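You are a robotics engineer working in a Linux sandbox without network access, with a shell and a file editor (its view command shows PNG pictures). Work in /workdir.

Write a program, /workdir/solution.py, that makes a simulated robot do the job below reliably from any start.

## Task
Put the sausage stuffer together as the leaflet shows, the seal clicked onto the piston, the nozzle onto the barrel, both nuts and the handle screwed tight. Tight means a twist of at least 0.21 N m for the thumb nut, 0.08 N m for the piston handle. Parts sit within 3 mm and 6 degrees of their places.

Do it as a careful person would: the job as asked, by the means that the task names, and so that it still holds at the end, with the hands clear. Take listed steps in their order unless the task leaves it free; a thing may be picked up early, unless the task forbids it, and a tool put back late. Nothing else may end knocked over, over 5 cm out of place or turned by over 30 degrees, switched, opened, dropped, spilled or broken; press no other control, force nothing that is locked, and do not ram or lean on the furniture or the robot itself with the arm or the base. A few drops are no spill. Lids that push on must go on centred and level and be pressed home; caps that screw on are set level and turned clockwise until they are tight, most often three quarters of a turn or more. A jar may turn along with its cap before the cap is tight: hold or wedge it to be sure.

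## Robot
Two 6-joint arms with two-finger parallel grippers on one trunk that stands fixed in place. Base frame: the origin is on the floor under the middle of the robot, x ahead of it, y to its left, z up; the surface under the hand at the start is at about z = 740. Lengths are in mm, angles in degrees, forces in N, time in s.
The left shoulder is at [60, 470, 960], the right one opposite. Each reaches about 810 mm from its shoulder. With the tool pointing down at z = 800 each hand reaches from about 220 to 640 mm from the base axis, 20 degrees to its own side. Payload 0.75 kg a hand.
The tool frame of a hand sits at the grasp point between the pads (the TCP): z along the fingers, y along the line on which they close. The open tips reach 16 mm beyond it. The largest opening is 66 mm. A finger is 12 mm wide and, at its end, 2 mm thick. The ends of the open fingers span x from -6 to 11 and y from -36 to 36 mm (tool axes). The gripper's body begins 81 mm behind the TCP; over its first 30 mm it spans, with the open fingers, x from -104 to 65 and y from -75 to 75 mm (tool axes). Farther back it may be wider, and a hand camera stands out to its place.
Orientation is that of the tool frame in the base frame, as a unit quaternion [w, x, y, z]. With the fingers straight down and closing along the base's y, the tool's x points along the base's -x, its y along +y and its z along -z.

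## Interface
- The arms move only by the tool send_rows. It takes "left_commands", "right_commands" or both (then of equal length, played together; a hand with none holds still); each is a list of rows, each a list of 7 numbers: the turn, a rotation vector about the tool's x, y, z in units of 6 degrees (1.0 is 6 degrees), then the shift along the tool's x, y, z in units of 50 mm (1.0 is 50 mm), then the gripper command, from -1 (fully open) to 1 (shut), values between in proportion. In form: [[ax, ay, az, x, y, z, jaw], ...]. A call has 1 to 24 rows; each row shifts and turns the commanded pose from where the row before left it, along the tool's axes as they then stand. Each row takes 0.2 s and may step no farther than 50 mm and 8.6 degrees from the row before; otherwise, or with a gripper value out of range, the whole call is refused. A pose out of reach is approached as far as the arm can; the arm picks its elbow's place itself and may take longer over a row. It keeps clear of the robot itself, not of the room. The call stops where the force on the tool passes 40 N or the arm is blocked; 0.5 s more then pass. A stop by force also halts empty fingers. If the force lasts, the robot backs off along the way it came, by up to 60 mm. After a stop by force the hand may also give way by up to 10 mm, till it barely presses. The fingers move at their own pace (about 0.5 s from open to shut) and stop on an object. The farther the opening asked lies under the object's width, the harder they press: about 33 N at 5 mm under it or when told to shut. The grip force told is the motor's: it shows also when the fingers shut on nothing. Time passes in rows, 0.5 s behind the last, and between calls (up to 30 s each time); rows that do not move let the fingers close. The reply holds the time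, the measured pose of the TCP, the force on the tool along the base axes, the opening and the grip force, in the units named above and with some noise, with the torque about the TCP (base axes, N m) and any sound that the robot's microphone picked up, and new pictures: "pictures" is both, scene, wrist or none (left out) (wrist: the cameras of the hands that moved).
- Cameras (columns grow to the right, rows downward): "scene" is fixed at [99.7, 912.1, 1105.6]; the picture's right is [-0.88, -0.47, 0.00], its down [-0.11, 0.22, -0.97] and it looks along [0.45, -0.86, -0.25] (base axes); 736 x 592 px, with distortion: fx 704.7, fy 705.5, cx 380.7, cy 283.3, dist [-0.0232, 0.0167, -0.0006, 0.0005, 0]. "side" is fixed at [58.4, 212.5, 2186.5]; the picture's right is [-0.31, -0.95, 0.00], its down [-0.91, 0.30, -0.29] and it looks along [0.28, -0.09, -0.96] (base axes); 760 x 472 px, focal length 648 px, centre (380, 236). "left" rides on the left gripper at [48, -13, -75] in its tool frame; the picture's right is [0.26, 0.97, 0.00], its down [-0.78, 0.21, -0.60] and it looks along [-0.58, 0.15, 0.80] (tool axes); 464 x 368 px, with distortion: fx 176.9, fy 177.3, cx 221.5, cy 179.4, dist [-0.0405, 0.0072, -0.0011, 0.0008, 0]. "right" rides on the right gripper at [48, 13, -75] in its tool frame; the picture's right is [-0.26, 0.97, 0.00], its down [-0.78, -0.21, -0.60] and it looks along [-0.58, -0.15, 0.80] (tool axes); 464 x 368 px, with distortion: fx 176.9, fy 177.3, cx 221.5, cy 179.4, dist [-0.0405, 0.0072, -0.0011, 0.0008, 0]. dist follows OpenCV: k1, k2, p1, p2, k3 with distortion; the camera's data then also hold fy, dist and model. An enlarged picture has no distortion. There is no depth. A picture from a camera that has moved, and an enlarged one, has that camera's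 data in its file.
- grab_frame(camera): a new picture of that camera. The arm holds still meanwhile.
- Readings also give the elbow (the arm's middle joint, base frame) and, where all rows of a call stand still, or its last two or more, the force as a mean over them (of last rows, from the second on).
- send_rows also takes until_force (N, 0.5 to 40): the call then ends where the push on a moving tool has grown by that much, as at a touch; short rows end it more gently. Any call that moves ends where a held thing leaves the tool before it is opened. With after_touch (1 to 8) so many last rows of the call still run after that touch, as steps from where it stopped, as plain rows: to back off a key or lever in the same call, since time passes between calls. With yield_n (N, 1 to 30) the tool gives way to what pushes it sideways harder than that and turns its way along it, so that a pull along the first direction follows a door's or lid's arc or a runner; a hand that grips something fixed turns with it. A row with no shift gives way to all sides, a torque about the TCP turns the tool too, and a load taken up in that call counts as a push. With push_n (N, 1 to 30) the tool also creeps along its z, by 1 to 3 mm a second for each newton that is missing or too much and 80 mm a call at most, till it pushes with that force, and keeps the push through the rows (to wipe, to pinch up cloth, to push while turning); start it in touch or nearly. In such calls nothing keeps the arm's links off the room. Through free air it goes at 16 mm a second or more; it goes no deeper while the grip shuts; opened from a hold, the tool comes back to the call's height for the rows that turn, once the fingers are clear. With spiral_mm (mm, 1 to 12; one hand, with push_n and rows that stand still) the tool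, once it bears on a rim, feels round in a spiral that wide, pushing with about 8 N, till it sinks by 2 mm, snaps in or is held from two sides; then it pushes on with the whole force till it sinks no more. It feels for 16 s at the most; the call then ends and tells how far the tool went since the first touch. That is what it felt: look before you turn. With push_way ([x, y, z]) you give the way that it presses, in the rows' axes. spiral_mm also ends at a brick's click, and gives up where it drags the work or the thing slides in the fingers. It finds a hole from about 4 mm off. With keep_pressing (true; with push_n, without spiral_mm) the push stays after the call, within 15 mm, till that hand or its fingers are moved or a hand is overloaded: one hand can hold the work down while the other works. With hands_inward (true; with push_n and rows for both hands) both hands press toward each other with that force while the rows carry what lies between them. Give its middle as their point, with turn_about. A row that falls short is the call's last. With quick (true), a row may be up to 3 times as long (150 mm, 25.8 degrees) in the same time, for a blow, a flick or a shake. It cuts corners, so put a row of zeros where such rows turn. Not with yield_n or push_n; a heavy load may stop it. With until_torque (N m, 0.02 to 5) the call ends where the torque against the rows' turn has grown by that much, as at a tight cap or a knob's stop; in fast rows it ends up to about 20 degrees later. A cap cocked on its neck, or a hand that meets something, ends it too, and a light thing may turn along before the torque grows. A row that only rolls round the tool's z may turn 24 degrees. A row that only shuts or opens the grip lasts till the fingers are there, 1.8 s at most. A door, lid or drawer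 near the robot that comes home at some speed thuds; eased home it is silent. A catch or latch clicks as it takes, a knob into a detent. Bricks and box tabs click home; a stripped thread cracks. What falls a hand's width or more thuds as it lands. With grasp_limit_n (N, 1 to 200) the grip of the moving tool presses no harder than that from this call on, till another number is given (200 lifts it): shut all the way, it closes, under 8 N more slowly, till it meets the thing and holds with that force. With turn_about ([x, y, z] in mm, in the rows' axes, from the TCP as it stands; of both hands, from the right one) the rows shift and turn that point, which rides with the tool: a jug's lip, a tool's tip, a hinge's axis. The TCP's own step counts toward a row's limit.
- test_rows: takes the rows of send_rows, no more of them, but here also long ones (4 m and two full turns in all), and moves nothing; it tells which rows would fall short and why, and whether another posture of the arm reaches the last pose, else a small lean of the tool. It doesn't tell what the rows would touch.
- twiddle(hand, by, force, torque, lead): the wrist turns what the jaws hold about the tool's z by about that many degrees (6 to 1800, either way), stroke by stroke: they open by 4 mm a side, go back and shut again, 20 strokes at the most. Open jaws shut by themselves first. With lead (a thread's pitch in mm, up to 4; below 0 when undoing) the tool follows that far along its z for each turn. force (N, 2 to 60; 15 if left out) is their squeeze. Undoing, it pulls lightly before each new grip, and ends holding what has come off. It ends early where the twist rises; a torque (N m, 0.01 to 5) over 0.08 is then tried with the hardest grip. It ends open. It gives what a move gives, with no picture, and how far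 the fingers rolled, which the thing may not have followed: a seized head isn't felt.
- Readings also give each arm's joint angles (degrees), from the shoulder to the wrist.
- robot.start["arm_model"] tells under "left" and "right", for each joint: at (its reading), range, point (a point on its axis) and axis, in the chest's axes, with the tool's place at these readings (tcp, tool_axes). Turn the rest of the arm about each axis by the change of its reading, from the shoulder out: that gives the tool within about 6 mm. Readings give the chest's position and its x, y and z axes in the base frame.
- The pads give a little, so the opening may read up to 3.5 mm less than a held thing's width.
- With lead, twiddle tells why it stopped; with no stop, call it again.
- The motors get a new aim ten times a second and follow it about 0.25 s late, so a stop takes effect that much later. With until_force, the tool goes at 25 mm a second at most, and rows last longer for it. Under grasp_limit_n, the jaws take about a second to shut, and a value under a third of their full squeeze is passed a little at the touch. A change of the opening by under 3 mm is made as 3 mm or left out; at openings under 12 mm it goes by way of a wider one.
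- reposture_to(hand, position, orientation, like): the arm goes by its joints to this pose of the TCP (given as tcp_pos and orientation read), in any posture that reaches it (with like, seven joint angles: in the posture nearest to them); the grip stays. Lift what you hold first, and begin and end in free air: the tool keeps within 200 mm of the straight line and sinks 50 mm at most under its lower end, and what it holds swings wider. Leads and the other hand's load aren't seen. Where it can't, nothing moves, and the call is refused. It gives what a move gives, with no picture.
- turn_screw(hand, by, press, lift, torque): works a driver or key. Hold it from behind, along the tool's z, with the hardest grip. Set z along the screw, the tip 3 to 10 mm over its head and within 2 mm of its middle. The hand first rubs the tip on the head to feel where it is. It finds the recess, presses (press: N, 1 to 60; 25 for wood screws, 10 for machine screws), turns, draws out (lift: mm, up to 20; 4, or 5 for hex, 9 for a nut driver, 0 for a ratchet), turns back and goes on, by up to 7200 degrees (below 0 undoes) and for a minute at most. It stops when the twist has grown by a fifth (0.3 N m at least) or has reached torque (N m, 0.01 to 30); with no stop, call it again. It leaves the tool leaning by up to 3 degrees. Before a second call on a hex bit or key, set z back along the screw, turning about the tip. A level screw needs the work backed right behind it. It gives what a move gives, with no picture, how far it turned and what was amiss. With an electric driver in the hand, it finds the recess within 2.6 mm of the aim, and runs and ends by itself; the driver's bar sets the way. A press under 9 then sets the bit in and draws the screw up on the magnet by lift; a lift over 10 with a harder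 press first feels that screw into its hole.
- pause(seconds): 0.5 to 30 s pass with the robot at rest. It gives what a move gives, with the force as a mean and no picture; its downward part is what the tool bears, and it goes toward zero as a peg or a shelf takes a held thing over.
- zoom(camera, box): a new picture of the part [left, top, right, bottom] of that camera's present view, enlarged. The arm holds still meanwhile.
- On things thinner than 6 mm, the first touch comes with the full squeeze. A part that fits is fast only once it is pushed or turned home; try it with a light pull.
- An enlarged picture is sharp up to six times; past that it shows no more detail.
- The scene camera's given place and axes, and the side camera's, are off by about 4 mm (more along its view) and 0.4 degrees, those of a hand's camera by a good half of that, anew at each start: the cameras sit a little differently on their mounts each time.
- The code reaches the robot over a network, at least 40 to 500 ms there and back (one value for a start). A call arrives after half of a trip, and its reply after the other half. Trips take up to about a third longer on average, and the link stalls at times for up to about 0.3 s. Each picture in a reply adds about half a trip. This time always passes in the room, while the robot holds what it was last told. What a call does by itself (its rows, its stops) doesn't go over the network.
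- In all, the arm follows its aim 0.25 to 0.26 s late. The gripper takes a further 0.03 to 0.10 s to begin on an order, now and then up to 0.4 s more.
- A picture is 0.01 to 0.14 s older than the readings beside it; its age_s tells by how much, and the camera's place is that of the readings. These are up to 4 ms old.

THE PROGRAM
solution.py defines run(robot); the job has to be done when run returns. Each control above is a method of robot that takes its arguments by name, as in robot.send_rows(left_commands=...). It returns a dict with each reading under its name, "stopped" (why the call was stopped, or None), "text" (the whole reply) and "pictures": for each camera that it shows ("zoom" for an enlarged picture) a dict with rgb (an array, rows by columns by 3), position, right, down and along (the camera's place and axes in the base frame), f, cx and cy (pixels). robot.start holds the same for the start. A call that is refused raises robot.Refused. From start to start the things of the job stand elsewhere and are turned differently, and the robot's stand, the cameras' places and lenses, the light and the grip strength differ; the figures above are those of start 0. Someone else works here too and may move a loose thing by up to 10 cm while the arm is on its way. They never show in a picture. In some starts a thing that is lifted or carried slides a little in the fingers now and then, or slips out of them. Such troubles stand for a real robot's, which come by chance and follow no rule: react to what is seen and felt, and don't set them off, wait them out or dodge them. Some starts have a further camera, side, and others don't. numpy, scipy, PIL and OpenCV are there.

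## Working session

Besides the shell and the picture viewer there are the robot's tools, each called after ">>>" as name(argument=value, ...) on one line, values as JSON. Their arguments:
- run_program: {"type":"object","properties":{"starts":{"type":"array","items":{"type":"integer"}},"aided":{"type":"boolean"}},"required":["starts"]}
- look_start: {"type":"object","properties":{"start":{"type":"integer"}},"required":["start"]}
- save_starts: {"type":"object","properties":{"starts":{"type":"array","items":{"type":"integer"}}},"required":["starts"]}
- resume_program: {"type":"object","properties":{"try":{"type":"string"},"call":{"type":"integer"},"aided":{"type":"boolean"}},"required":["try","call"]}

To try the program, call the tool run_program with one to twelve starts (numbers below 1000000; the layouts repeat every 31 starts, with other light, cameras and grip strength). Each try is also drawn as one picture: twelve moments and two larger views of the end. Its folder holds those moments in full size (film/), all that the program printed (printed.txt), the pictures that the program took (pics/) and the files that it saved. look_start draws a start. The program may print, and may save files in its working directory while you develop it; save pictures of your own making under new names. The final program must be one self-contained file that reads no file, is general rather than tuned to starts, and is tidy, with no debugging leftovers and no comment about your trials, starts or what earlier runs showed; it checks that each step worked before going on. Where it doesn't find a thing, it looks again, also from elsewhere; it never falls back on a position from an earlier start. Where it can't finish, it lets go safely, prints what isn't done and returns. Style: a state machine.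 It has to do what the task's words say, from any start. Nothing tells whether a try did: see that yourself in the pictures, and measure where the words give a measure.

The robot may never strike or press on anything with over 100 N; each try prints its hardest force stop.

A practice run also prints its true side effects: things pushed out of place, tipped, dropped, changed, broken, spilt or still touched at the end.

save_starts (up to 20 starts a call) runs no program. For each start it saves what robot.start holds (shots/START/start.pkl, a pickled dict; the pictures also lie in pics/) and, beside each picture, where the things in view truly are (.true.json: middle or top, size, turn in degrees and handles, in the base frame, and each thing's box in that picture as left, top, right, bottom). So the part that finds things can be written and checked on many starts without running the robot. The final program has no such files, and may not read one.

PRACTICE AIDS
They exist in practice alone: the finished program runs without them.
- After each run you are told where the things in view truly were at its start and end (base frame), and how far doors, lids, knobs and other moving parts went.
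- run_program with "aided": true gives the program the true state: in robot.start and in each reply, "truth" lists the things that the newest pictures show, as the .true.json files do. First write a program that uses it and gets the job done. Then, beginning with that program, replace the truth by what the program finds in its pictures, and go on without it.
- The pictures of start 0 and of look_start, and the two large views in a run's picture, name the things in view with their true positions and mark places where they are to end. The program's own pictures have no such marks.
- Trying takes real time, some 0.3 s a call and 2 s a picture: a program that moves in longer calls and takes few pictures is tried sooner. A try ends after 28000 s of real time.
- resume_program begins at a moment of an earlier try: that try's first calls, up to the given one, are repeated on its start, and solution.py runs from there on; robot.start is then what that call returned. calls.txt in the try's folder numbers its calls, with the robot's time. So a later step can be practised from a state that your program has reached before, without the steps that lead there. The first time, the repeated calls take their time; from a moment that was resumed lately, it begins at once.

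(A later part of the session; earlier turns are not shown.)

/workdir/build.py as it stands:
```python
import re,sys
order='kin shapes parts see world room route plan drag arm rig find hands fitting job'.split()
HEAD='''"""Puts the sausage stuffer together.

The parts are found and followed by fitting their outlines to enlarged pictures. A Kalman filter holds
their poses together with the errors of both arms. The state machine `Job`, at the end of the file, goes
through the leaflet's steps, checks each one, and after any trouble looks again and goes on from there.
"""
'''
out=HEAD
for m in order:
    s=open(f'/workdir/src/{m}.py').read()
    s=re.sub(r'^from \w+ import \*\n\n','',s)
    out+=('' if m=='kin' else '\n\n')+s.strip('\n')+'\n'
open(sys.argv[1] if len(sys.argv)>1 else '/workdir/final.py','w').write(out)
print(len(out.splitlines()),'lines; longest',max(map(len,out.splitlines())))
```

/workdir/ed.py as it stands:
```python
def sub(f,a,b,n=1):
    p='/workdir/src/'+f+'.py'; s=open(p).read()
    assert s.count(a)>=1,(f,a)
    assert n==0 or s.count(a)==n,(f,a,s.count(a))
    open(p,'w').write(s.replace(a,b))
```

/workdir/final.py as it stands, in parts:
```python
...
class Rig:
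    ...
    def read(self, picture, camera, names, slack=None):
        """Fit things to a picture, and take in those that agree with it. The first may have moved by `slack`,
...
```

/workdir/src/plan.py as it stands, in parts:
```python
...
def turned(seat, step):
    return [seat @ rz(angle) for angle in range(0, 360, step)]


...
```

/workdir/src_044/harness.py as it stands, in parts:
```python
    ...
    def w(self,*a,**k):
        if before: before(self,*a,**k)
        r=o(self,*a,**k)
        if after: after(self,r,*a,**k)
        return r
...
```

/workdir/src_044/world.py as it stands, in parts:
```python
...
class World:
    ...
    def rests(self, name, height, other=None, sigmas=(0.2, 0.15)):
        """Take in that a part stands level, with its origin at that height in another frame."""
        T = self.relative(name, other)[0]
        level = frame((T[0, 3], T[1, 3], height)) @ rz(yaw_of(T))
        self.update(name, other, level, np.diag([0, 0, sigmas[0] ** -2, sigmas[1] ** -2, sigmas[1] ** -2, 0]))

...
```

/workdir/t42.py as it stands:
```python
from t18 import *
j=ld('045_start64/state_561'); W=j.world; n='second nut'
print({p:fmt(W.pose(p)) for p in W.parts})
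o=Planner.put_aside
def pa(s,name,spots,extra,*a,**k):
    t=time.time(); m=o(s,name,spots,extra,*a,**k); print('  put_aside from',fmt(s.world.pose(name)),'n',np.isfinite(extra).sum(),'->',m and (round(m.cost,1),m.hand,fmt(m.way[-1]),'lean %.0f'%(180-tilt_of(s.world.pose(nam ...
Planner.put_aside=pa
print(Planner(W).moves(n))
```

```bash
cd /workdir && python3 - <<'E'
from ed import sub
sub('plan','''        poses = places @ rests[np.arange(count) % len(rests)]
''','''        poses = places @ scatter.choice([T for rest in rests for T in turned(rest, max(RESTS[kind][0].period, 60))], count)
''')
E
python3 t42.py | grep put_aside | cut -c1-200
```

```text
  put_aside from (440.7 -337.9 763.7 | yaw 9.7 tilt 180.0) n 0 -> None 0.0s
  put_aside from (440.7 -337.9 763.7 | yaw 9.7 tilt 180.0) n 0 -> None 0.0s
  put_aside from (440.7 -337.9 763.7 | yaw 9.7 tilt 180.0) n 0 -> None 0.0s
  put_aside from (440.7 -337.9 763.7 | yaw 9.7 tilt 180.0) n 0 -> None 0.0s
  put_aside from (440.7 -337.9 763.7 | yaw 9.7 tilt 180.0) n 2584 -> (np.float64(63.2), 'right', '(229.9 -359.6 758.5 | yaw 113.8 tilt 90.0)', 'lean 45') 0.1s
  put_aside from (229.9 -359.6 758.5 | yaw 113.8 tilt 90.0) n 1791 -> None 0.0s
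  put_aside from (229.9 -359.6 758.5 | yaw 113.8 tilt 90.0) n 0 -> None 0.0s
  put_aside from (229.9 -359.6 758.5 | yaw 113.8 tilt 90.0) n 0 -> None 0.0s
  put_aside from (229.9 -359.6 758.5 | yaw 113.8 tilt 90.0) n 0 -> None 0.0s
  put_aside from (229.9 -359.6 758.5 | yaw 113.8 tilt 90.0) n 2574 -> None 0.0s
  put_aside from (229.9 -359.6 758.5 | yaw 113.8 tilt 90.0) n 0 -> None 0.0s
  put_aside from (440.7 -337.9 763.7 | yaw 9.7 tilt 180.0) n 2543 -> (np.float64(63.2), 'right', '(401.1 -431.5 758.5 | yaw -169.4 tilt 90.0)', 'lean 45') 0.1s
  put_aside from (401.1 -431.5 758.5 | yaw -169.4 tilt 90.0) n 1791 -> (np.float64(2.3), 'right', '(454.5 -376.9 744.0 | yaw -175.4 tilt 0.0)', 'lean 60') 0.1s
```

```bash
cd /workdir && python3 - <<'E'
from ed import sub
sub('plan','''[(nearer[:-1], relays - 1)] * 2 *''','''[(nearer[:-1], relays - 1)] * 3 *''')
E
cat src/kin.py src/shapes.py src/see.py
```

```text
import copy
import math
from collections import Counter, namedtuple

import numpy as np
import cv2
from scipy.spatial.transform import Rotation

# ---------------------------------------------------------------- geometry

UP = np.array([0.0, 0.0, 1.0])


def unit(v):
    v = np.asarray(v, float)
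    return v / np.linalg.norm(v, axis=-1, keepdims=True)


def cross(a, b):
    return a[..., [1, 2, 0]] * b[..., [2, 0, 1]] - a[..., [2, 0, 1]] * b[..., [1, 2, 0]]


def wrap(deg):
    return (deg + 180.0) % 360.0 - 180.0


def heading(deg):
    return np.array([np.cos(np.radians(deg)), np.sin(np.radians(deg)), 0.0])


def bearing(v):
    return float(np.degrees(np.arctan2(v[1], v[0])))


def turn(rotvec):
    """Rotation matrix of a rotation vector in degrees."""
    return cv2.Rodrigues(np.radians(np.asarray(rotvec, float)))[0]


def rotvec(R):
    v = np.array([R[2, 1] - R[1, 2], R[0, 2] - R[2, 0], R[1, 0] - R[0, 1]]) / 2
    sine, cosine = np.linalg.norm(v), (np.trace(R[:3, :3]) - 1) / 2
    if cosine < -0.99:
        return Rotation.from_matrix(R[:3, :3]).as_rotvec(degrees=True)
    return v * np.degrees(np.arctan2(sine, cosine) / max(sine, 1e-12))


def frame(p=(0, 0, 0), R=None):
    T = np.eye(4)
    T[:3, 3] = p
    if R is not None:
        T[:3, :3] = R[:3, :3]
    return T


def shift(x=0.0, y=0.0, z=0.0):
    return frame((x, y, z))


def rx(deg):
    c, s = math.cos(math.radians(deg)), math.sin(math.radians(deg))
    return np.array([[1, 0, 0, 0], [0, c, -s, 0], [0, s, c, 0], [0, 0, 0, 1.0]])


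def ry(deg):
    c, s = math.cos(math.radians(deg)), math.sin(math.radians(deg))
    return np.array([[c, 0, s, 0], [0, 1, 0, 0], [-s, 0, c, 0], [0, 0, 0, 1.0]])


def rz(deg):
    c, s = math.cos(math.radians(deg)), math.sin(math.radians(deg))
    return np.array([[c, -s, 0, 0], [s, c, 0, 0], [0, 0, 1, 0], [0, 0, 0, 1.0]])


def inv(T):
    return frame(-T[:3, :3].T @ T[:3, 3], T[:3, :3].T)


def apply(T, points):
    return np.asarray(points, float) @ T[:3, :3].T + T[:3, 3]


def blend(A, B, s):
    R = A[:3, :3] @ turn(s * rotvec(A[:3, :3].T @ B[:3, :3]))
    return frame((1 - s) * A[:3, 3] + s * B[:3, 3], R)


def gap(A, B):
    """Distance (mm) and angle (degrees) between two frames."""
    return (float(np.linalg.norm(A[:3, 3] - B[:3, 3])),
            float(np.linalg.norm(rotvec(A[:3, :3].T @ B[:3, :3]))))


def twist(d):
    """Frame of a small shift (mm) and turn (degrees)."""
    return frame(d[:3], turn(d[3:]))


def untwist(T):
    return np.r_[T[:3, 3], rotvec(T)]


def carry(L):
    """Matrix that takes a small twist of a frame to that of the frame L fixed in it."""
    Rt, A = L[:3, :3].T, np.zeros((6, 6))
    A[:3, :3] = A[3:, 3:] = Rt
    A[:3, 3:] = Rt @ np.radians(cross(np.eye(3), L[:3, 3])).T
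    return A


def about(point, R):
    """The rotation R about a point."""
    return frame(point) @ frame(R=R) @ frame(-np.asarray(point, float))


def swing(a, b):
    """The smallest rotation that takes the direction a to b."""
    axis = cross(unit(a), unit(b))
    sine = np.linalg.norm(axis)
    return turn(axis / max(sine, 1e-9) * np.degrees(np.arctan2(sine, unit(a) @ unit(b))))


def yaw_of(T):
    return bearing(T[:3, 0])


def tilt_of(T):
    return float(np.degrees(np.arccos(np.clip(T[2, 2], -1, 1))))


# -------------------------------------------------------------- kinematics

SIDE = {"left": 1.0, "right": -1.0}
OTHER = {"left": "right", "right": "left"}
UPPER_ARM = np.array([59.55, 0.0, 300.0])
FOREARM = 300.0
WRIST_TO_TCP = 199.7
JOINT_LOW = np.array([-175.0, -104.0, 2.0, -175.0, -105.0, -175.0])
JOINT_HIGH = np.array([175.0, 70.0, 178.0, 175.0, 126.0, 175.0])


def shoulder(hand):
    return np.array([60.0, 470.0 * SIDE[hand], 960.0])


def chain(hand, q):
    """Tool frame, and a point and the axis of every joint, at the angles q."""
    s = -SIDE[hand]
    waist = frame(shoulder(hand)) @ rz(s * q[0])
    elbow = waist @ ry(q[1]) @ frame(UPPER_ARM) @ ry(q[2] - 90)
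    wrist = elbow @ shift(FOREARM) @ rx(s * q[3]) @ ry(q[4])
    tool = wrist @ rx(s * q[5]) @ shift(WRIST_TO_TCP) @ ry(90)
    points = [waist[:3, 3]] * 2 + [elbow[:3, 3]] + [wrist[:3, 3]] * 3
    axes = [s * UP, waist[:3, 1], waist[:3, 1], s * elbow[:3, 0], wrist[:3, 1], s * wrist[:3, 0]]
    return tool, np.array(points), np.array(axes)


def forward(hand, q):
    return chain(hand, q)[0]


def jacobian(hand, q, point=None):
    """Shift (mm) of a point on the tool, and its turn (degrees), per degree of each joint."""
    tool, points, axes = chain(hand, q)
    point = tool[:3, 3] if point is None else point
    return np.vstack([np.radians(cross(axes, point - points)).T, axes.T])


def inverses(hand, T):
    """Elbow-up joint angles for an array of tool frames; not a number where out of reach."""
    w = T[..., :3, 3] - WRIST_TO_TCP * T[..., :3, 2] - shoulder(hand)
    a, d = np.linalg.norm(UPPER_ARM), np.linalg.norm(w, axis=-1)
    d = np.where((d > 60) & (d < a + FOREARM - 0.5), d, np.nan)
    crank = math.atan2(UPPER_ARM[0], UPPER_ARM[2])
    waist = np.arctan2(w[..., 1], w[..., 0])
    upper = np.arccos(w[..., 2] / d) - np.arccos((a * a + d * d - FOREARM ** 2) / (2 * a * d)) - crank
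    elbow = np.arccos((d * d - a * a - FOREARM ** 2) / (2 * a * FOREARM)) + crank
    x, y, z = T[..., 0, :3], T[..., 1, :3], T[..., 2, :3]
    c, s, dip = np.cos(waist)[..., None], np.sin(waist)[..., None], (upper + elbow)[..., None]
    outward, across = c * x + s * y, c * y - s * x
    along, normal = np.sin(dip) * outward + np.cos(dip) * z, np.sin(dip) * z - np.cos(dip) * outward
    roll, pitch = np.arctan2(across[..., 2], -normal[..., 2]), np.arccos(np.clip(along[..., 2], -1, 1))
    spin, sign = np.arctan2(along[..., 1], -along[..., 0]), -SIDE[hand]
    return np.degrees(np.stack([sign * waist, upper, elbow, sign * roll, pitch, sign * spin], -1))


def inverse(hand, T, near=None):
    """The joint angles for a tool frame (nearest to `near`), or None if it is out of reach."""
    q = inverses(hand, T)
    if np.isnan(q).any():
        return None
    if near is None:
        return q
    return min((q, flipped(q)), key=lambda c: abs(c[3] - near[3]) + abs(c[4] - near[4]))


def flipped(q):
    """The other wrist posture with the same tool frame."""
    return np.array([*q[:3], wrap(q[3] + 180), -q[4], wrap(q[5] + 180)])


def tool_frame(p, camera_side, lean=0.0):
    """Tool at p, fingers down, its x (the camera's side) towards the bearing `camera_side`.
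    With `lean` the gripper's body leans over to the camera's side (below 0: away from it)."""
    return frame(p) @ rz(camera_side) @ ry(lean) @ rx(180)
from kin import *

# ------------------------------------------------------------------ shapes

RED, BLACK, WHITE, STEEL, HIDDEN = range(5)


def revolve(profile, n=48, T=np.eye(4)):
    """Rings of a body of revolution about z; the profile (r, z) runs up its outside."""
    a = np.linspace(0, 2 * np.pi, n, endpoint=False)
    return np.array([apply(T, np.c_[r * np.cos(a), r * np.sin(a), np.full(n, z)]) for r, z in profile])


def extrude(levels, T=np.eye(4)):
    """Rings of a capped solid from (outline, z) pairs, lowest first; outlines run anticlockwise."""
    rings = [np.c_[np.asarray(o, float), np.full(len(o), z)] for o, z in levels]
    caps = [np.tile(r.mean(0), (len(r), 1)) for r in (rings[0], rings[-1])]
    return apply(T, np.array([caps[0], *rings, caps[1]]))


def oblong(hx, hy, r, n=7):
    points = []
    for k, (sx, sy) in enumerate(((1, 1), (-1, 1), (-1, -1), (1, -1))):
        a = np.radians(90 * k + np.linspace(0, 90, n))
        points += list(np.c_[sx * (hx - r) + r * np.cos(a), sy * (hy - r) + r * np.sin(a)])
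    return np.array(points)


def rectangle(x0, x1, y0, y1):
    return [(x1, y0), (x1, y1), (x0, y1), (x0, y0)]


def block(x0, x1, y0, y1, z0, z1, T=np.eye(4)):
    return extrude([(rectangle(x0, x1, y0, y1), z) for z in (z0, z1)], T)


class Mesh:
    """A solid made of lofted rings, with the edges that can show in a picture."""

    def __init__(self, *lofts):
        triangles, edges, colours, surface = [], [], [], []
        for rings, colour in lofts:
            a, d = rings[:-1], rings[1:]
            b, c = np.roll(a, -1, 1), np.roll(d, -1, 1)
            normal = np.cross(c - a, d - b)
            normal /= np.linalg.norm(normal, axis=-1, keepdims=True) + 1e-12
            for corners in ((a, b, c), (a, c, d)):
                triangles.append(np.stack(corners, 2).reshape(-1, 3, 3))
                colours.append(np.full(len(triangles[-1]), colour))
            closed = np.allclose(rings[0], rings[-1])
            rim = np.stack([a, b, normal, np.roll(normal, 1, 0)], 2)[0 if closed else 1:]
            seam = np.stack([a, d, normal, np.roll(normal, 1, 1)], 2)
            if colour != HIDDEN:
                for group in (rim, seam):
                    edges.append(group.reshape(-1, 4, 3))
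                    surface.append(np.full(len(edges[-1]), colour))
        triangles, colours = np.concatenate(triangles), np.concatenate(colours)
        normal = np.cross(triangles[:, 1] - triangles[:, 0], triangles[:, 2] - triangles[:, 0])
        keep = np.linalg.norm(normal, axis=1) > 1e-6
        self.triangles, self.normals, self.colours = triangles[keep], normal[keep], colours[keep]
        edges = np.concatenate(edges) if edges else np.zeros((0, 4, 3))
        surface = np.concatenate(surface) if surface else np.zeros(0, int)
        bend = np.einsum("ij,ij->i", edges[:, 2], edges[:, 3])
        keep = ((np.linalg.norm(edges[:, 1] - edges[:, 0], axis=1) > 1e-6) & (bend < 0.99999)
                & (np.linalg.norm(edges[:, 2:], axis=2).min(1) > 0.5))
        self.edges, self.edge_colours, self.sharp = edges[keep], surface[keep], bend[keep] < 0.8
        corners = self.triangles.reshape(-1, 3)
        self.low, self.high = corners.min(0), corners.max(0)
        self.middle = (self.low + self.high) / 2
        self.radius = float(np.linalg.norm(corners - self.middle, axis=1).max())

    def outline(self, eye, spacing):
        """Points on the creases and contours seen from `eye`, `spacing` (an angle) apart:
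        their places, tangents, outward directions, colours and whether they are contours."""
        a, b, n1, n2 = self.edges.transpose(1, 0, 2)
        view = eye - (a + b) / 2
        front1, front2 = np.einsum("ij,ij->i", n1, view) > 0, np.einsum("ij,ij->i", n2, view) > 0
        contour = front1 != front2
        shown = np.flatnonzero(contour | (self.sharp & front1))
        view = view[shown]
        span = np.linalg.norm(np.cross((b - a)[shown], view), axis=1) / np.einsum("ij,ij->i", view, view)
        span = np.minimum(span, 2.0)
        end = np.cumsum(span)
        at = np.arange(spacing / 2, end[-1] if len(end) else 0, spacing)
        k = np.searchsorted(end, at)
        i = shown[k]
        points = b[i] + (a[i] - b[i]) * ((end[k] - at) / span[k])[:, None]
        return points, unit(b[i] - a[i]), unit(n1[i] + n2[i] + 1e-9), self.edge_colours[i], contour[i]

    def hides(self, eye, points):
        """Which of the points lie behind this solid for the eye."""
        rays = points - eye
        along = np.clip((rays @ (self.middle - eye)) / np.einsum("ij,ij->i", rays, rays), 0, 1)
        near = np.flatnonzero(np.linalg.norm(eye + along[:, None] * rays - self.middle, axis=1) < self.radius)
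        hidden = np.zeros(len(points), bool)
        corners = self.triangles - eye
        corners = corners[np.einsum("ij,ij->i", self.normals, corners[:, 0]) < -1e-6]
        if len(near) and len(corners):
            M = np.linalg.inv(corners.transpose(0, 2, 1)).astype(np.float32)
            r = rays[near].T.astype(np.float32)
            u, v, w = M[:, 0] @ r, M[:, 1] @ r, M[:, 2] @ r
            hidden[near] = ((np.minimum(np.minimum(u, v), w) >= 0) & (u + v + w > 1)).any(0)
        return hidden
from parts import *

# ------------------------------------------------------------ edge fitting

RANDOM = np.random.default_rng(0)
EDGE_NOISE = 0.05


def camera_frame(data):
    axes = np.array([data["right"], data["down"], data["along"]], float).T
    return frame(data["position"], Rotation.from_matrix(axes).as_matrix())


def smooth(image, sigma):
    return cv2.GaussianBlur(image, (0, 0), sigma)


class Lens:
    """A camera without distortion."""

    def __init__(self, f, centre, size):
        self.f, self.centre, self.size = float(f), np.array(centre, float), np.array(size)

    def pixel(self, points):
        return self.centre + self.f * points[..., :2] / np.maximum(points[..., 2:], 1e-3)

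    def ray(self, pixels):
        xy = (np.asarray(pixels, float) - self.centre) / self.f
        return np.concatenate([xy, np.ones_like(xy[..., :1])], -1)


class Picture(Lens):
    """An enlarged (and so undistorted) picture."""

    def __init__(self, data):
        self.rgb = np.asarray(data["rgb"])[:, :, :3]
        super().__init__(data["f"], (data["cx"], data["cy"]), self.rgb.shape[1::-1])
        self.stated = camera_frame(data)
        self.tones = smooth(np.sqrt(self.rgb.astype(np.float32) + 8), 0.7)
        self.fields = {}

    def sample(self, uv):
        uv = uv.astype(np.float32)
        return cv2.remap(self.tones, uv[..., 0], uv[..., 1], cv2.INTER_LINEAR, borderMode=cv2.BORDER_REPLICATE)

    def without(self, screens):
        """A copy with no edges where the given meshes are."""
        mask = np.zeros(self.tones.shape[:2], np.uint8)
        for mesh, T in screens:
            corners = apply(T, mesh.triangles)
            for triangle in np.clip(self.pixel(corners[(corners[..., 2] > 8).all(1)]), -9000, 9000):
                cv2.fillConvexPoly(mask, triangle.round().astype(np.int32), 1)
        other = copy.copy(self)
        other.fields = {0: self.field(0) * (cv2.dilate(mask, np.ones((5, 5), np.uint8)) == 0)}
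        return other

    def field(self, level):
        """Three complex edge maps, blurred by 2**level: any edge (at twice its angle), redness, lightness."""
        if level not in self.fields:
            if level == 0:
                tones = smooth(self.tones, 0.7)
                g = (cv2.Sobel(tones, cv2.CV_32F, 1, 0) + 1j * cv2.Sobel(tones, cv2.CV_32F, 0, 1)) / 8
                red, light = g[..., 0] - g[..., 1], g.mean(2)
                maps = [(g ** 2).mean(2) / (1.3 * smooth((abs(g) ** 2).mean(2), 1.3) + 0.06 ** 2),
                        red / np.sqrt(1.3 * smooth(abs(red) ** 2, 1.3) + 0.25 ** 2),
                        light / np.sqrt(1.3 * smooth(abs(light) ** 2, 1.3) + 0.25 ** 2)]
            else:
                sigma = 1.2 * math.sqrt(3) * 2 ** (level - 1)
                maps = [2 * (smooth(m.real, sigma) + 1j * smooth(m.imag, sigma)) for m in self.field(level - 1)]
            maps = np.array(maps, np.complex64)
            maps[:, [0, -1]] = maps[:, :, [0, -1]] = 0
            self.fields[level] = maps
        return self.fields[level]


class Outline:
    """The visible edge points of a group of meshes at the pose T before the camera, `beyond` or more off its axis."""

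    def __init__(self, picture, group, T, screens=(), spacing=4.0, margin=-3, beyond=0):
        self.picture = picture
        found = []
        for mesh, local in group:
            points, tangents, outward, colours, contour = mesh.outline(inv(T @ local)[:3, 3], spacing / picture.f)
            R = local[:3, :3].T
            found.append((apply(local, points), tangents @ R, outward @ R, colours, contour))
        points, tangents, outward, colours, contour = (np.concatenate(c) for c in zip(*found))
        lifted = apply(T, points + 0.5 * outward)
        uv = picture.pixel(lifted)
        keep = (lifted[:, 2] > 15) & (uv > -margin).all(1) & (uv < picture.size - 1 + margin).all(1)
        for mesh, at in [(m, T @ local) for m, local in group] + list(screens):
            back = inv(at)
            keep[keep] = ~mesh.hides(back[:3, 3], apply(back, lifted[keep]))
        keep &= np.linalg.norm(points[:, :2], axis=1) >= beyond
        self.points, self.tangents, self.outward = points[keep], tangents[keep], outward[keep]
        self.colours, self.contour = colours[keep], contour[keep]
        self.shares = np.ones(len(self))

    def __len__(self):
        return len(self.points)

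    def project(self, T):
        """Pixels, outward normals, and the shift along them for a twist of the group."""
        X = apply(T, self.points)
        f, uv = self.picture.f, self.picture.pixel(X)
        xy, depth = X[:, :2] / X[:, 2:], X[:, 2:]
        along, out = (v[:, :2] - xy * v[:, 2:] for v in (self.tangents @ T[:3, :3].T, self.outward @ T[:3, :3].T))
        normals = unit(along[:, ::-1] * [1, -1] + 1e-12)
        normals *= np.where(np.einsum("ij,ij->i", normals, out) < 0, -1, 1)[:, None]
        g = (np.c_[normals, -np.einsum("ij,ij->i", normals, xy)] * f / depth) @ T[:3, :3]
        return uv, normals, np.c_[g, np.radians(cross(self.points, g))]

    def even(self, T, reach):
        """Let edges within `reach` pixels of each other count as one, and those that run a common way for less."""
        uv, normals = (v @ [1, 1j] for v in self.project(T)[:2])
        shares = 1 / np.exp(-abs(uv[:, None] - uv) ** 2 / reach ** 2).sum(1)
        self.shares = shares / np.sqrt((normals[:, None] * normals.conj()).real ** 8 @ shares)
        return self

    def scores(self, T, poses, level):
        """How well the picture's edges agree with the outline at each of many poses near T."""
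        normals = self.project(T)[1] @ [1, 1j]
        signed = np.flatnonzero(self.contour & (self.colours != STEEL))
        index = np.r_[np.arange(len(self)), signed]
        layer = np.r_[np.zeros(len(self), int), np.where(self.colours[signed] == RED, 1, 2)]
        weight = np.r_[normals ** 2, np.where(self.colours[signed] == BLACK, 1, -1) * normals[signed]]
        X = poses[:, :3].astype(np.float32) @ np.r_[self.points[index].T, [np.ones(len(index))]].astype(np.float32)
        scale = np.float32(self.picture.f) / np.maximum(X[:, 2], 10)
        (width, height), centre = self.picture.size, (self.picture.centre + 0.5).astype(np.float32)
        u = np.clip(X[:, 0] * scale + centre[0], 0, width - 1).astype(np.int32)
        v = np.clip(X[:, 1] * scale + centre[1], 0, height - 1).astype(np.int32)
        seen = self.picture.field(level).ravel()[(layer * height + v) * width + u]
        shares = self.shares[index] / max(self.shares[index].sum(), 1e-6)
        return (seen @ (shares * weight.conj()).astype(np.complex64)).real

    def match(self, T, sigma):
        """For each point the offset of the likeliest edge of the right kind, its weight, and the Jacobian."""
        uv, normals, J = self.project(T)
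        reach = np.ceil(2.5 * sigma + 1)
        offsets = np.arange(-reach - 0.5, reach + 0.6, 0.5)
        line = uv[:, None] + offsets[:, None] * normals[:, None]
        side = normals[:, None, ::-1] * [1.2, -1.2]
        tones = sum(self.picture.sample(line + k * side) for k in (-1, 0, 1)) / 3
        slope = tones[:, 2:] - tones[:, :-2]
        strength = np.sqrt((slope ** 2).mean(2))
        light, redness = slope.mean(2), slope[..., 0] - slope[..., 1]
        for colour, fits in ((RED, redness < 0), (BLACK, light > 0), (WHITE, light < 0)):
            mine = (self.contour & (self.colours == colour))[:, None]
            strength = np.where(mine & ~fits, 0.3 * strength, strength)
        offsets, mid, before, after = offsets[2:-2], strength[:, 1:-1], strength[:, :-2], strength[:, 2:]
        clear = np.clip(mid - EDGE_NOISE, 0, None)
        score = clear / (clear + 0.25) * np.exp(-0.5 * (offsets / (sigma + 0.5)) ** 2)
        k = np.argmax(score * ((mid >= before) & (mid > after)), 1)
        i = np.arange(len(k))
        m, b, a, c = mid[i, k], before[i, k], after[i, k], clear[i, k]
        offset = offsets[k] + 0.25 * np.clip((a - b) / np.maximum(2 * m - a - b, 1e-6), -1, 1)
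        return offset, (c / (c + 0.12)) * ((m >= b) & (m > a)), J


def twists(d):
    poses = np.tile(np.eye(4), (len(d), 1, 1))
    poses[:, :3, :3] = Rotation.from_rotvec(d[:, 3:], degrees=True).as_matrix()
    poses[:, :3, 3] = d[:, :3]
    return poses


def search(picture, group, T0, covariance, screens=()):
    """The pose within the given uncertainty at which the outline agrees best with the picture."""
    outline = Outline(picture, group, T0, screens, spacing=4.0)
    if len(outline) > 200:
        outline = Outline(picture, group, T0, screens, spacing=len(outline) / 45)
    if len(outline) < 12:
        return T0
    J = outline.project(T0)[2]
    prior, pixels = np.linalg.inv(covariance), J.T @ J / len(J)
    spread = math.sqrt(np.trace(pixels @ covariance))
    if spread < 0.8:
        return T0
    d = RANDOM.multivariate_normal(np.zeros(6), 1.7 * covariance, int(np.clip(300 * spread, 500, 4000)))
    top = int(np.clip(np.log2(spread / 2), 0, 3))
    for level in [*range(top, 0, -1), min(top, 1), 0, 0]:
        score = outline.scores(T0, T0 @ twists(d), level) - 0.004 * np.einsum("ij,jk,ik->i", d, prior, d)
        best = d[np.argsort(-score)[:30]]
        jitter = np.linalg.inv(pixels / (0.7 * 2 ** level) ** 2 + 4 * prior)
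        d = np.r_[best, np.repeat(best, 16, 0) + RANDOM.multivariate_normal(np.zeros(6), jitter, 16 * len(best))]
    return T0 @ twist(best[0])


class Fit:
    """The pose before the camera that fits a group of meshes to a picture's edges, given a prior."""

    def __init__(self, picture, group, T0, covariance, screens=()):
        prior, T = np.linalg.inv(covariance), search(picture, group, T0, covariance, screens)
        self.information, self.gradient = np.zeros((6, 6)), np.zeros(6)
        self.score, self.count, self.spread = 0.0, 0, 0.0
        for step, sigma in enumerate((1.5, 1.2, 1.0, 0.7, 0.5, 0.5)):
            if step % 3 == 0:
                outline = Outline(picture, group, T, screens)
            if len(outline) < 12:
                break
            offset, weight, J = outline.match(T, sigma)
            known, d = untwist(inv(T0) @ T), np.zeros(6)
            for _ in range(4):
                w = weight / (1 + ((offset - J @ d) / (1.2 * sigma)) ** 2) ** 2 / (2.5 * sigma) ** 2
                H, g = J.T @ (w[:, None] * J), J.T @ (w * offset)
                d = np.linalg.solve(H + prior, g - prior @ known)
            T = T @ twist(d)
            self.information, self.gradient = H, g - H @ d
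        else:
            self.score, self.count = float(outline.scores(T, T[None], 0)[0]), len(outline)
            self.spread = math.sqrt(np.trace(J.T @ J @ covariance) / len(J))
        self.pose = T
        known = untwist(inv(T0) @ T)
        self.surprise = math.sqrt(known @ prior @ known)

    @property
    def convincing(self):
        """The wider the search was (`spread`, in pixels), the better the edges have to agree."""
        return (self.count >= 20 and self.surprise < 6 and self.score > 0.4 + 0.01 * min(self.spread, 15)
                and self.score * math.sqrt(self.count) > 2 + 1.2 * math.log1p(self.spread))


def facing(picture, group, T, screens, beyond):
    """The turn about its axis at which a nearly symmetric part agrees best with a picture; None if in doubt.
    Only what lies `beyond` that far from the axis tells."""
    turns = np.arange(-9, 351, 2.0)
    for level in (0, 1):
        evidence = []
        for near in turns.reshape(-1, 10):
            middle = T @ rz(near.mean())
            outline = Outline(picture, group, middle, screens, beyond=beyond)
            evidence += list((outline.scores(middle, T @ np.array([rz(a) for a in near]), level) - 0.2) * len(outline))
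        best = turns[np.argmax(evidence)]
        if max(evidence) > np.array(evidence)[abs(wrap(turns - best)) > 25].max() + 9 + 3 * level:
            return best
    return None
```

```bash
cd /workdir && python3 build.py final.py && cat > unused.py <<'E'
import ast,collections,sys
src=open('/workdir/final.py').read(); t=ast.parse(src)
use=collections.Counter(); defs=[]
for n in ast.walk(t):
    if isinstance(n,ast.Name) and isinstance(n.ctx,ast.Load): use[n.id]+=1
    elif isinstance(n,ast.Attribute) and isinstance(n.ctx,ast.Load): use[n.attr]+=1
    if isinstance(n,(ast.FunctionDef,ast.ClassDef)): defs.append(n.name)
    elif isinstance(n,ast.Name) and isinstance(n.ctx,ast.Store): defs.append(n.id)
    elif isinstance(n,ast.Attribute) and isinstance(n.ctx,ast.Store): defs.append(n.attr)
    elif isinstance(n,ast.alias): defs.append(n.asname or n.name)
print('unused',sorted({d for d in defs if not use[d] and not d.startswith('_')}))
for f in ast.walk(t):
    if isinstance(f,ast.FunctionDef):
        loads={n.id for n in ast.walk(f) if isinstance(n,ast.Name) and isinstance(n.ctx,ast.Load)}
        st={n.id for n in ast.walk(f) if isinstance(n,ast.Name) and isinstance(n.ctx,ast.Store)}|{a.arg for a in f.args.args}
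        u=[x for x in st-loads if x not in('_','self')]
        if u: print(f.name,u)
top=collections.Counter([n.name for n in t.body if isinstance(n,(ast.FunctionDef,ast.ClassDef))]+[x.id for n in t.body if isinstance(n,ast.Assign) for x in ast.walk(n.targets[0]) if isinstance(x,ast.Name)])
print('twice',[k for k,v in top.items() if v>1])
print('long',[(i+1,len(l)) for i,l in enumerate(src.splitlines()) if len(l)>120])
E
python3 unused.py
```

```text
3001 lines; longest 128
unused []
prospects ['world']
twice []
long [(415, 128), (914, 122), (917, 121), (945, 121), (1191, 121), (1372, 121), (1387, 123), (1426, 121), (1511, 121), (1525, 127), (1735, 125), (2137, 121), (2153, 123), (2715, 125)]
```

```bash
cd /workdir && cat >> unused.py <<'E'
attr=collections.Counter(n.attr for n in ast.walk(t) if isinstance(n,ast.Attribute) and isinstance(n.ctx,ast.Load))
names=collections.Counter(n.id for n in ast.walk(t) if isinstance(n,ast.Name) and isinstance(n.ctx,ast.Load))
print('methods',[c.name+'.'+f.name for c in t.body if isinstance(c,ast.ClassDef) for f in c.body if isinstance(f,ast.FunctionDef) and not attr[f.name] and not f.name.startswith('_')])
print('attrs',{n.attr for n in ast.walk(t) if isinstance(n,ast.Attribute) and isinstance(n.ctx,ast.Store) and not attr[n.attr]})
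print('funcs',[f.name for f in t.body if isinstance(f,ast.FunctionDef) and not names[f.name]])
# default parameters that no call sets
calls=collections.defaultdict(list)
for n in ast.walk(t):
    if isinstance(n,ast.Call): calls[getattr(n.func,'attr',getattr(n.func,'id',''))].append(n)
for c in [None]+[c for c in t.body if isinstance(c,ast.ClassDef)]:
    for f in (c or t).body:
        if isinstance(f,ast.FunctionDef):
            a=[x.arg for x in f.args.args if x.arg!='self']; nm=c.name if f.name=='__init__' else f.name
            for i in range(len(a)-len(f.args.defaults),len(a)):
                if not any(len(k.args)>i or any(isinstance(x,ast.Starred) for x in k.args) or any(w.arg==a[i] for w in k.keywords) for k in calls[nm]): print('never set',nm,a[i])
E
python3 unused.py; awk 'length>120 {print FILENAME": "$0}' src/{kin,shapes,parts,see,world,room,route,plan,drag,arm,rig,find,hands,fitting,job}.py; grep -n "\.rests(\|\.ray(" src/harness.py src/dev.py
```

```text
unused []
prospects ['world']
twice []
long [(415, 128), (914, 122), (917, 121), (945, 121), (1191, 121), (1372, 121), (1387, 123), (1426, 121), (1511, 121), (1525, 127), (1735, 125), (2137, 121), (2153, 123), (2715, 125)]
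methods ['Lens.ray', 'World.rests']
attrs set()
funcs ['run']
never set jacobian point
never set rests other
never set rests sigmas
never set group carrier
never set spots count
never set put_aside grasps
never set put_aside hands
never set line start
never set push rest
never set measure looks
never set run state
src/parts.py:     blocks = [block(-23, 23, -76, 76, -101, -76), block(-38, 25, -22, 22, -200, -101), block(25, 65, y - 12, y + 12, -100, -80),
src/room.py:              *[cylinder(r, 0, z, shift(y=y)) for y in (POST_Y, -POST_Y) for r, z in ((8, POST_SHOULDER), (4, STUD_TOP))]],
src/room.py:     "piston": [cylinder(36, 0, FLANGE), cylinder(29, 0, HUB_TOP), cylinder(7.8, 0, ROD_TOP), cylinder(4, 0, PISTON_TOP)],
src/room.py:         points += [apply(T, np.c_[ring, np.full(len(ring), z)]) for z in np.linspace(-hz, hz, int(2 * hz / spacing) + 2)]
src/plan.py:     return [Grasp(rz(around) @ pinch((39.5, 0, BARREL_TOP - 10), side, lean), 3 + (lean / 24) ** 2, 26, (lean / 20) ** 2)
src/plan.py:         return np.array([[target @ frame(x * joint.out) @ seat for x in steps] for seat in free_seats(self.world, name)])
src/plan.py:         poses = places @ scatter.choice([T for rest in rests for T in turned(rest, max(RESTS[kind][0].period, 60))], count)
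src/plan.py:             for extra, further in [(onward[:-1], 0)] * 4 + [(nearer[:-1], relays - 1)] * 3 * (not direct and relays > 1):
src/drag.py:         cost += np.min([sum((self.screw_cost(nut, middle + 1j * y * facing, TABLE + 210) for nut, y in zip(nuts, posts)),
src/drag.py:         posts, steps = (a.ravel() for a in np.meshgrid([POST_Y, -POST_Y], DRAG_STEP * np.exp(np.arange(24) * 1j * np.pi / 12)))
src/arm.py:             sliding = (pulled != 0) & ((travel > 0.8) | ((self.q - before) * pulled > 0.05) | (error * pulled > friction(q)))
src/find.py:                 and (kind not in ("bridge", "seal") or fit.score > 0.9 or is_red(picture, world.meshes(name), fit.pose)))
src/find.py:         sightings = [self.bear_out(picture, camera, name, rest, T, step, slack) for rest, T in guesses for slack in slacks]
src/job.py:             moves = Planner(self.world.imagine("base", goal)).moves(name, 3, Planner(self.world), Planner(swept).spots(name))
```

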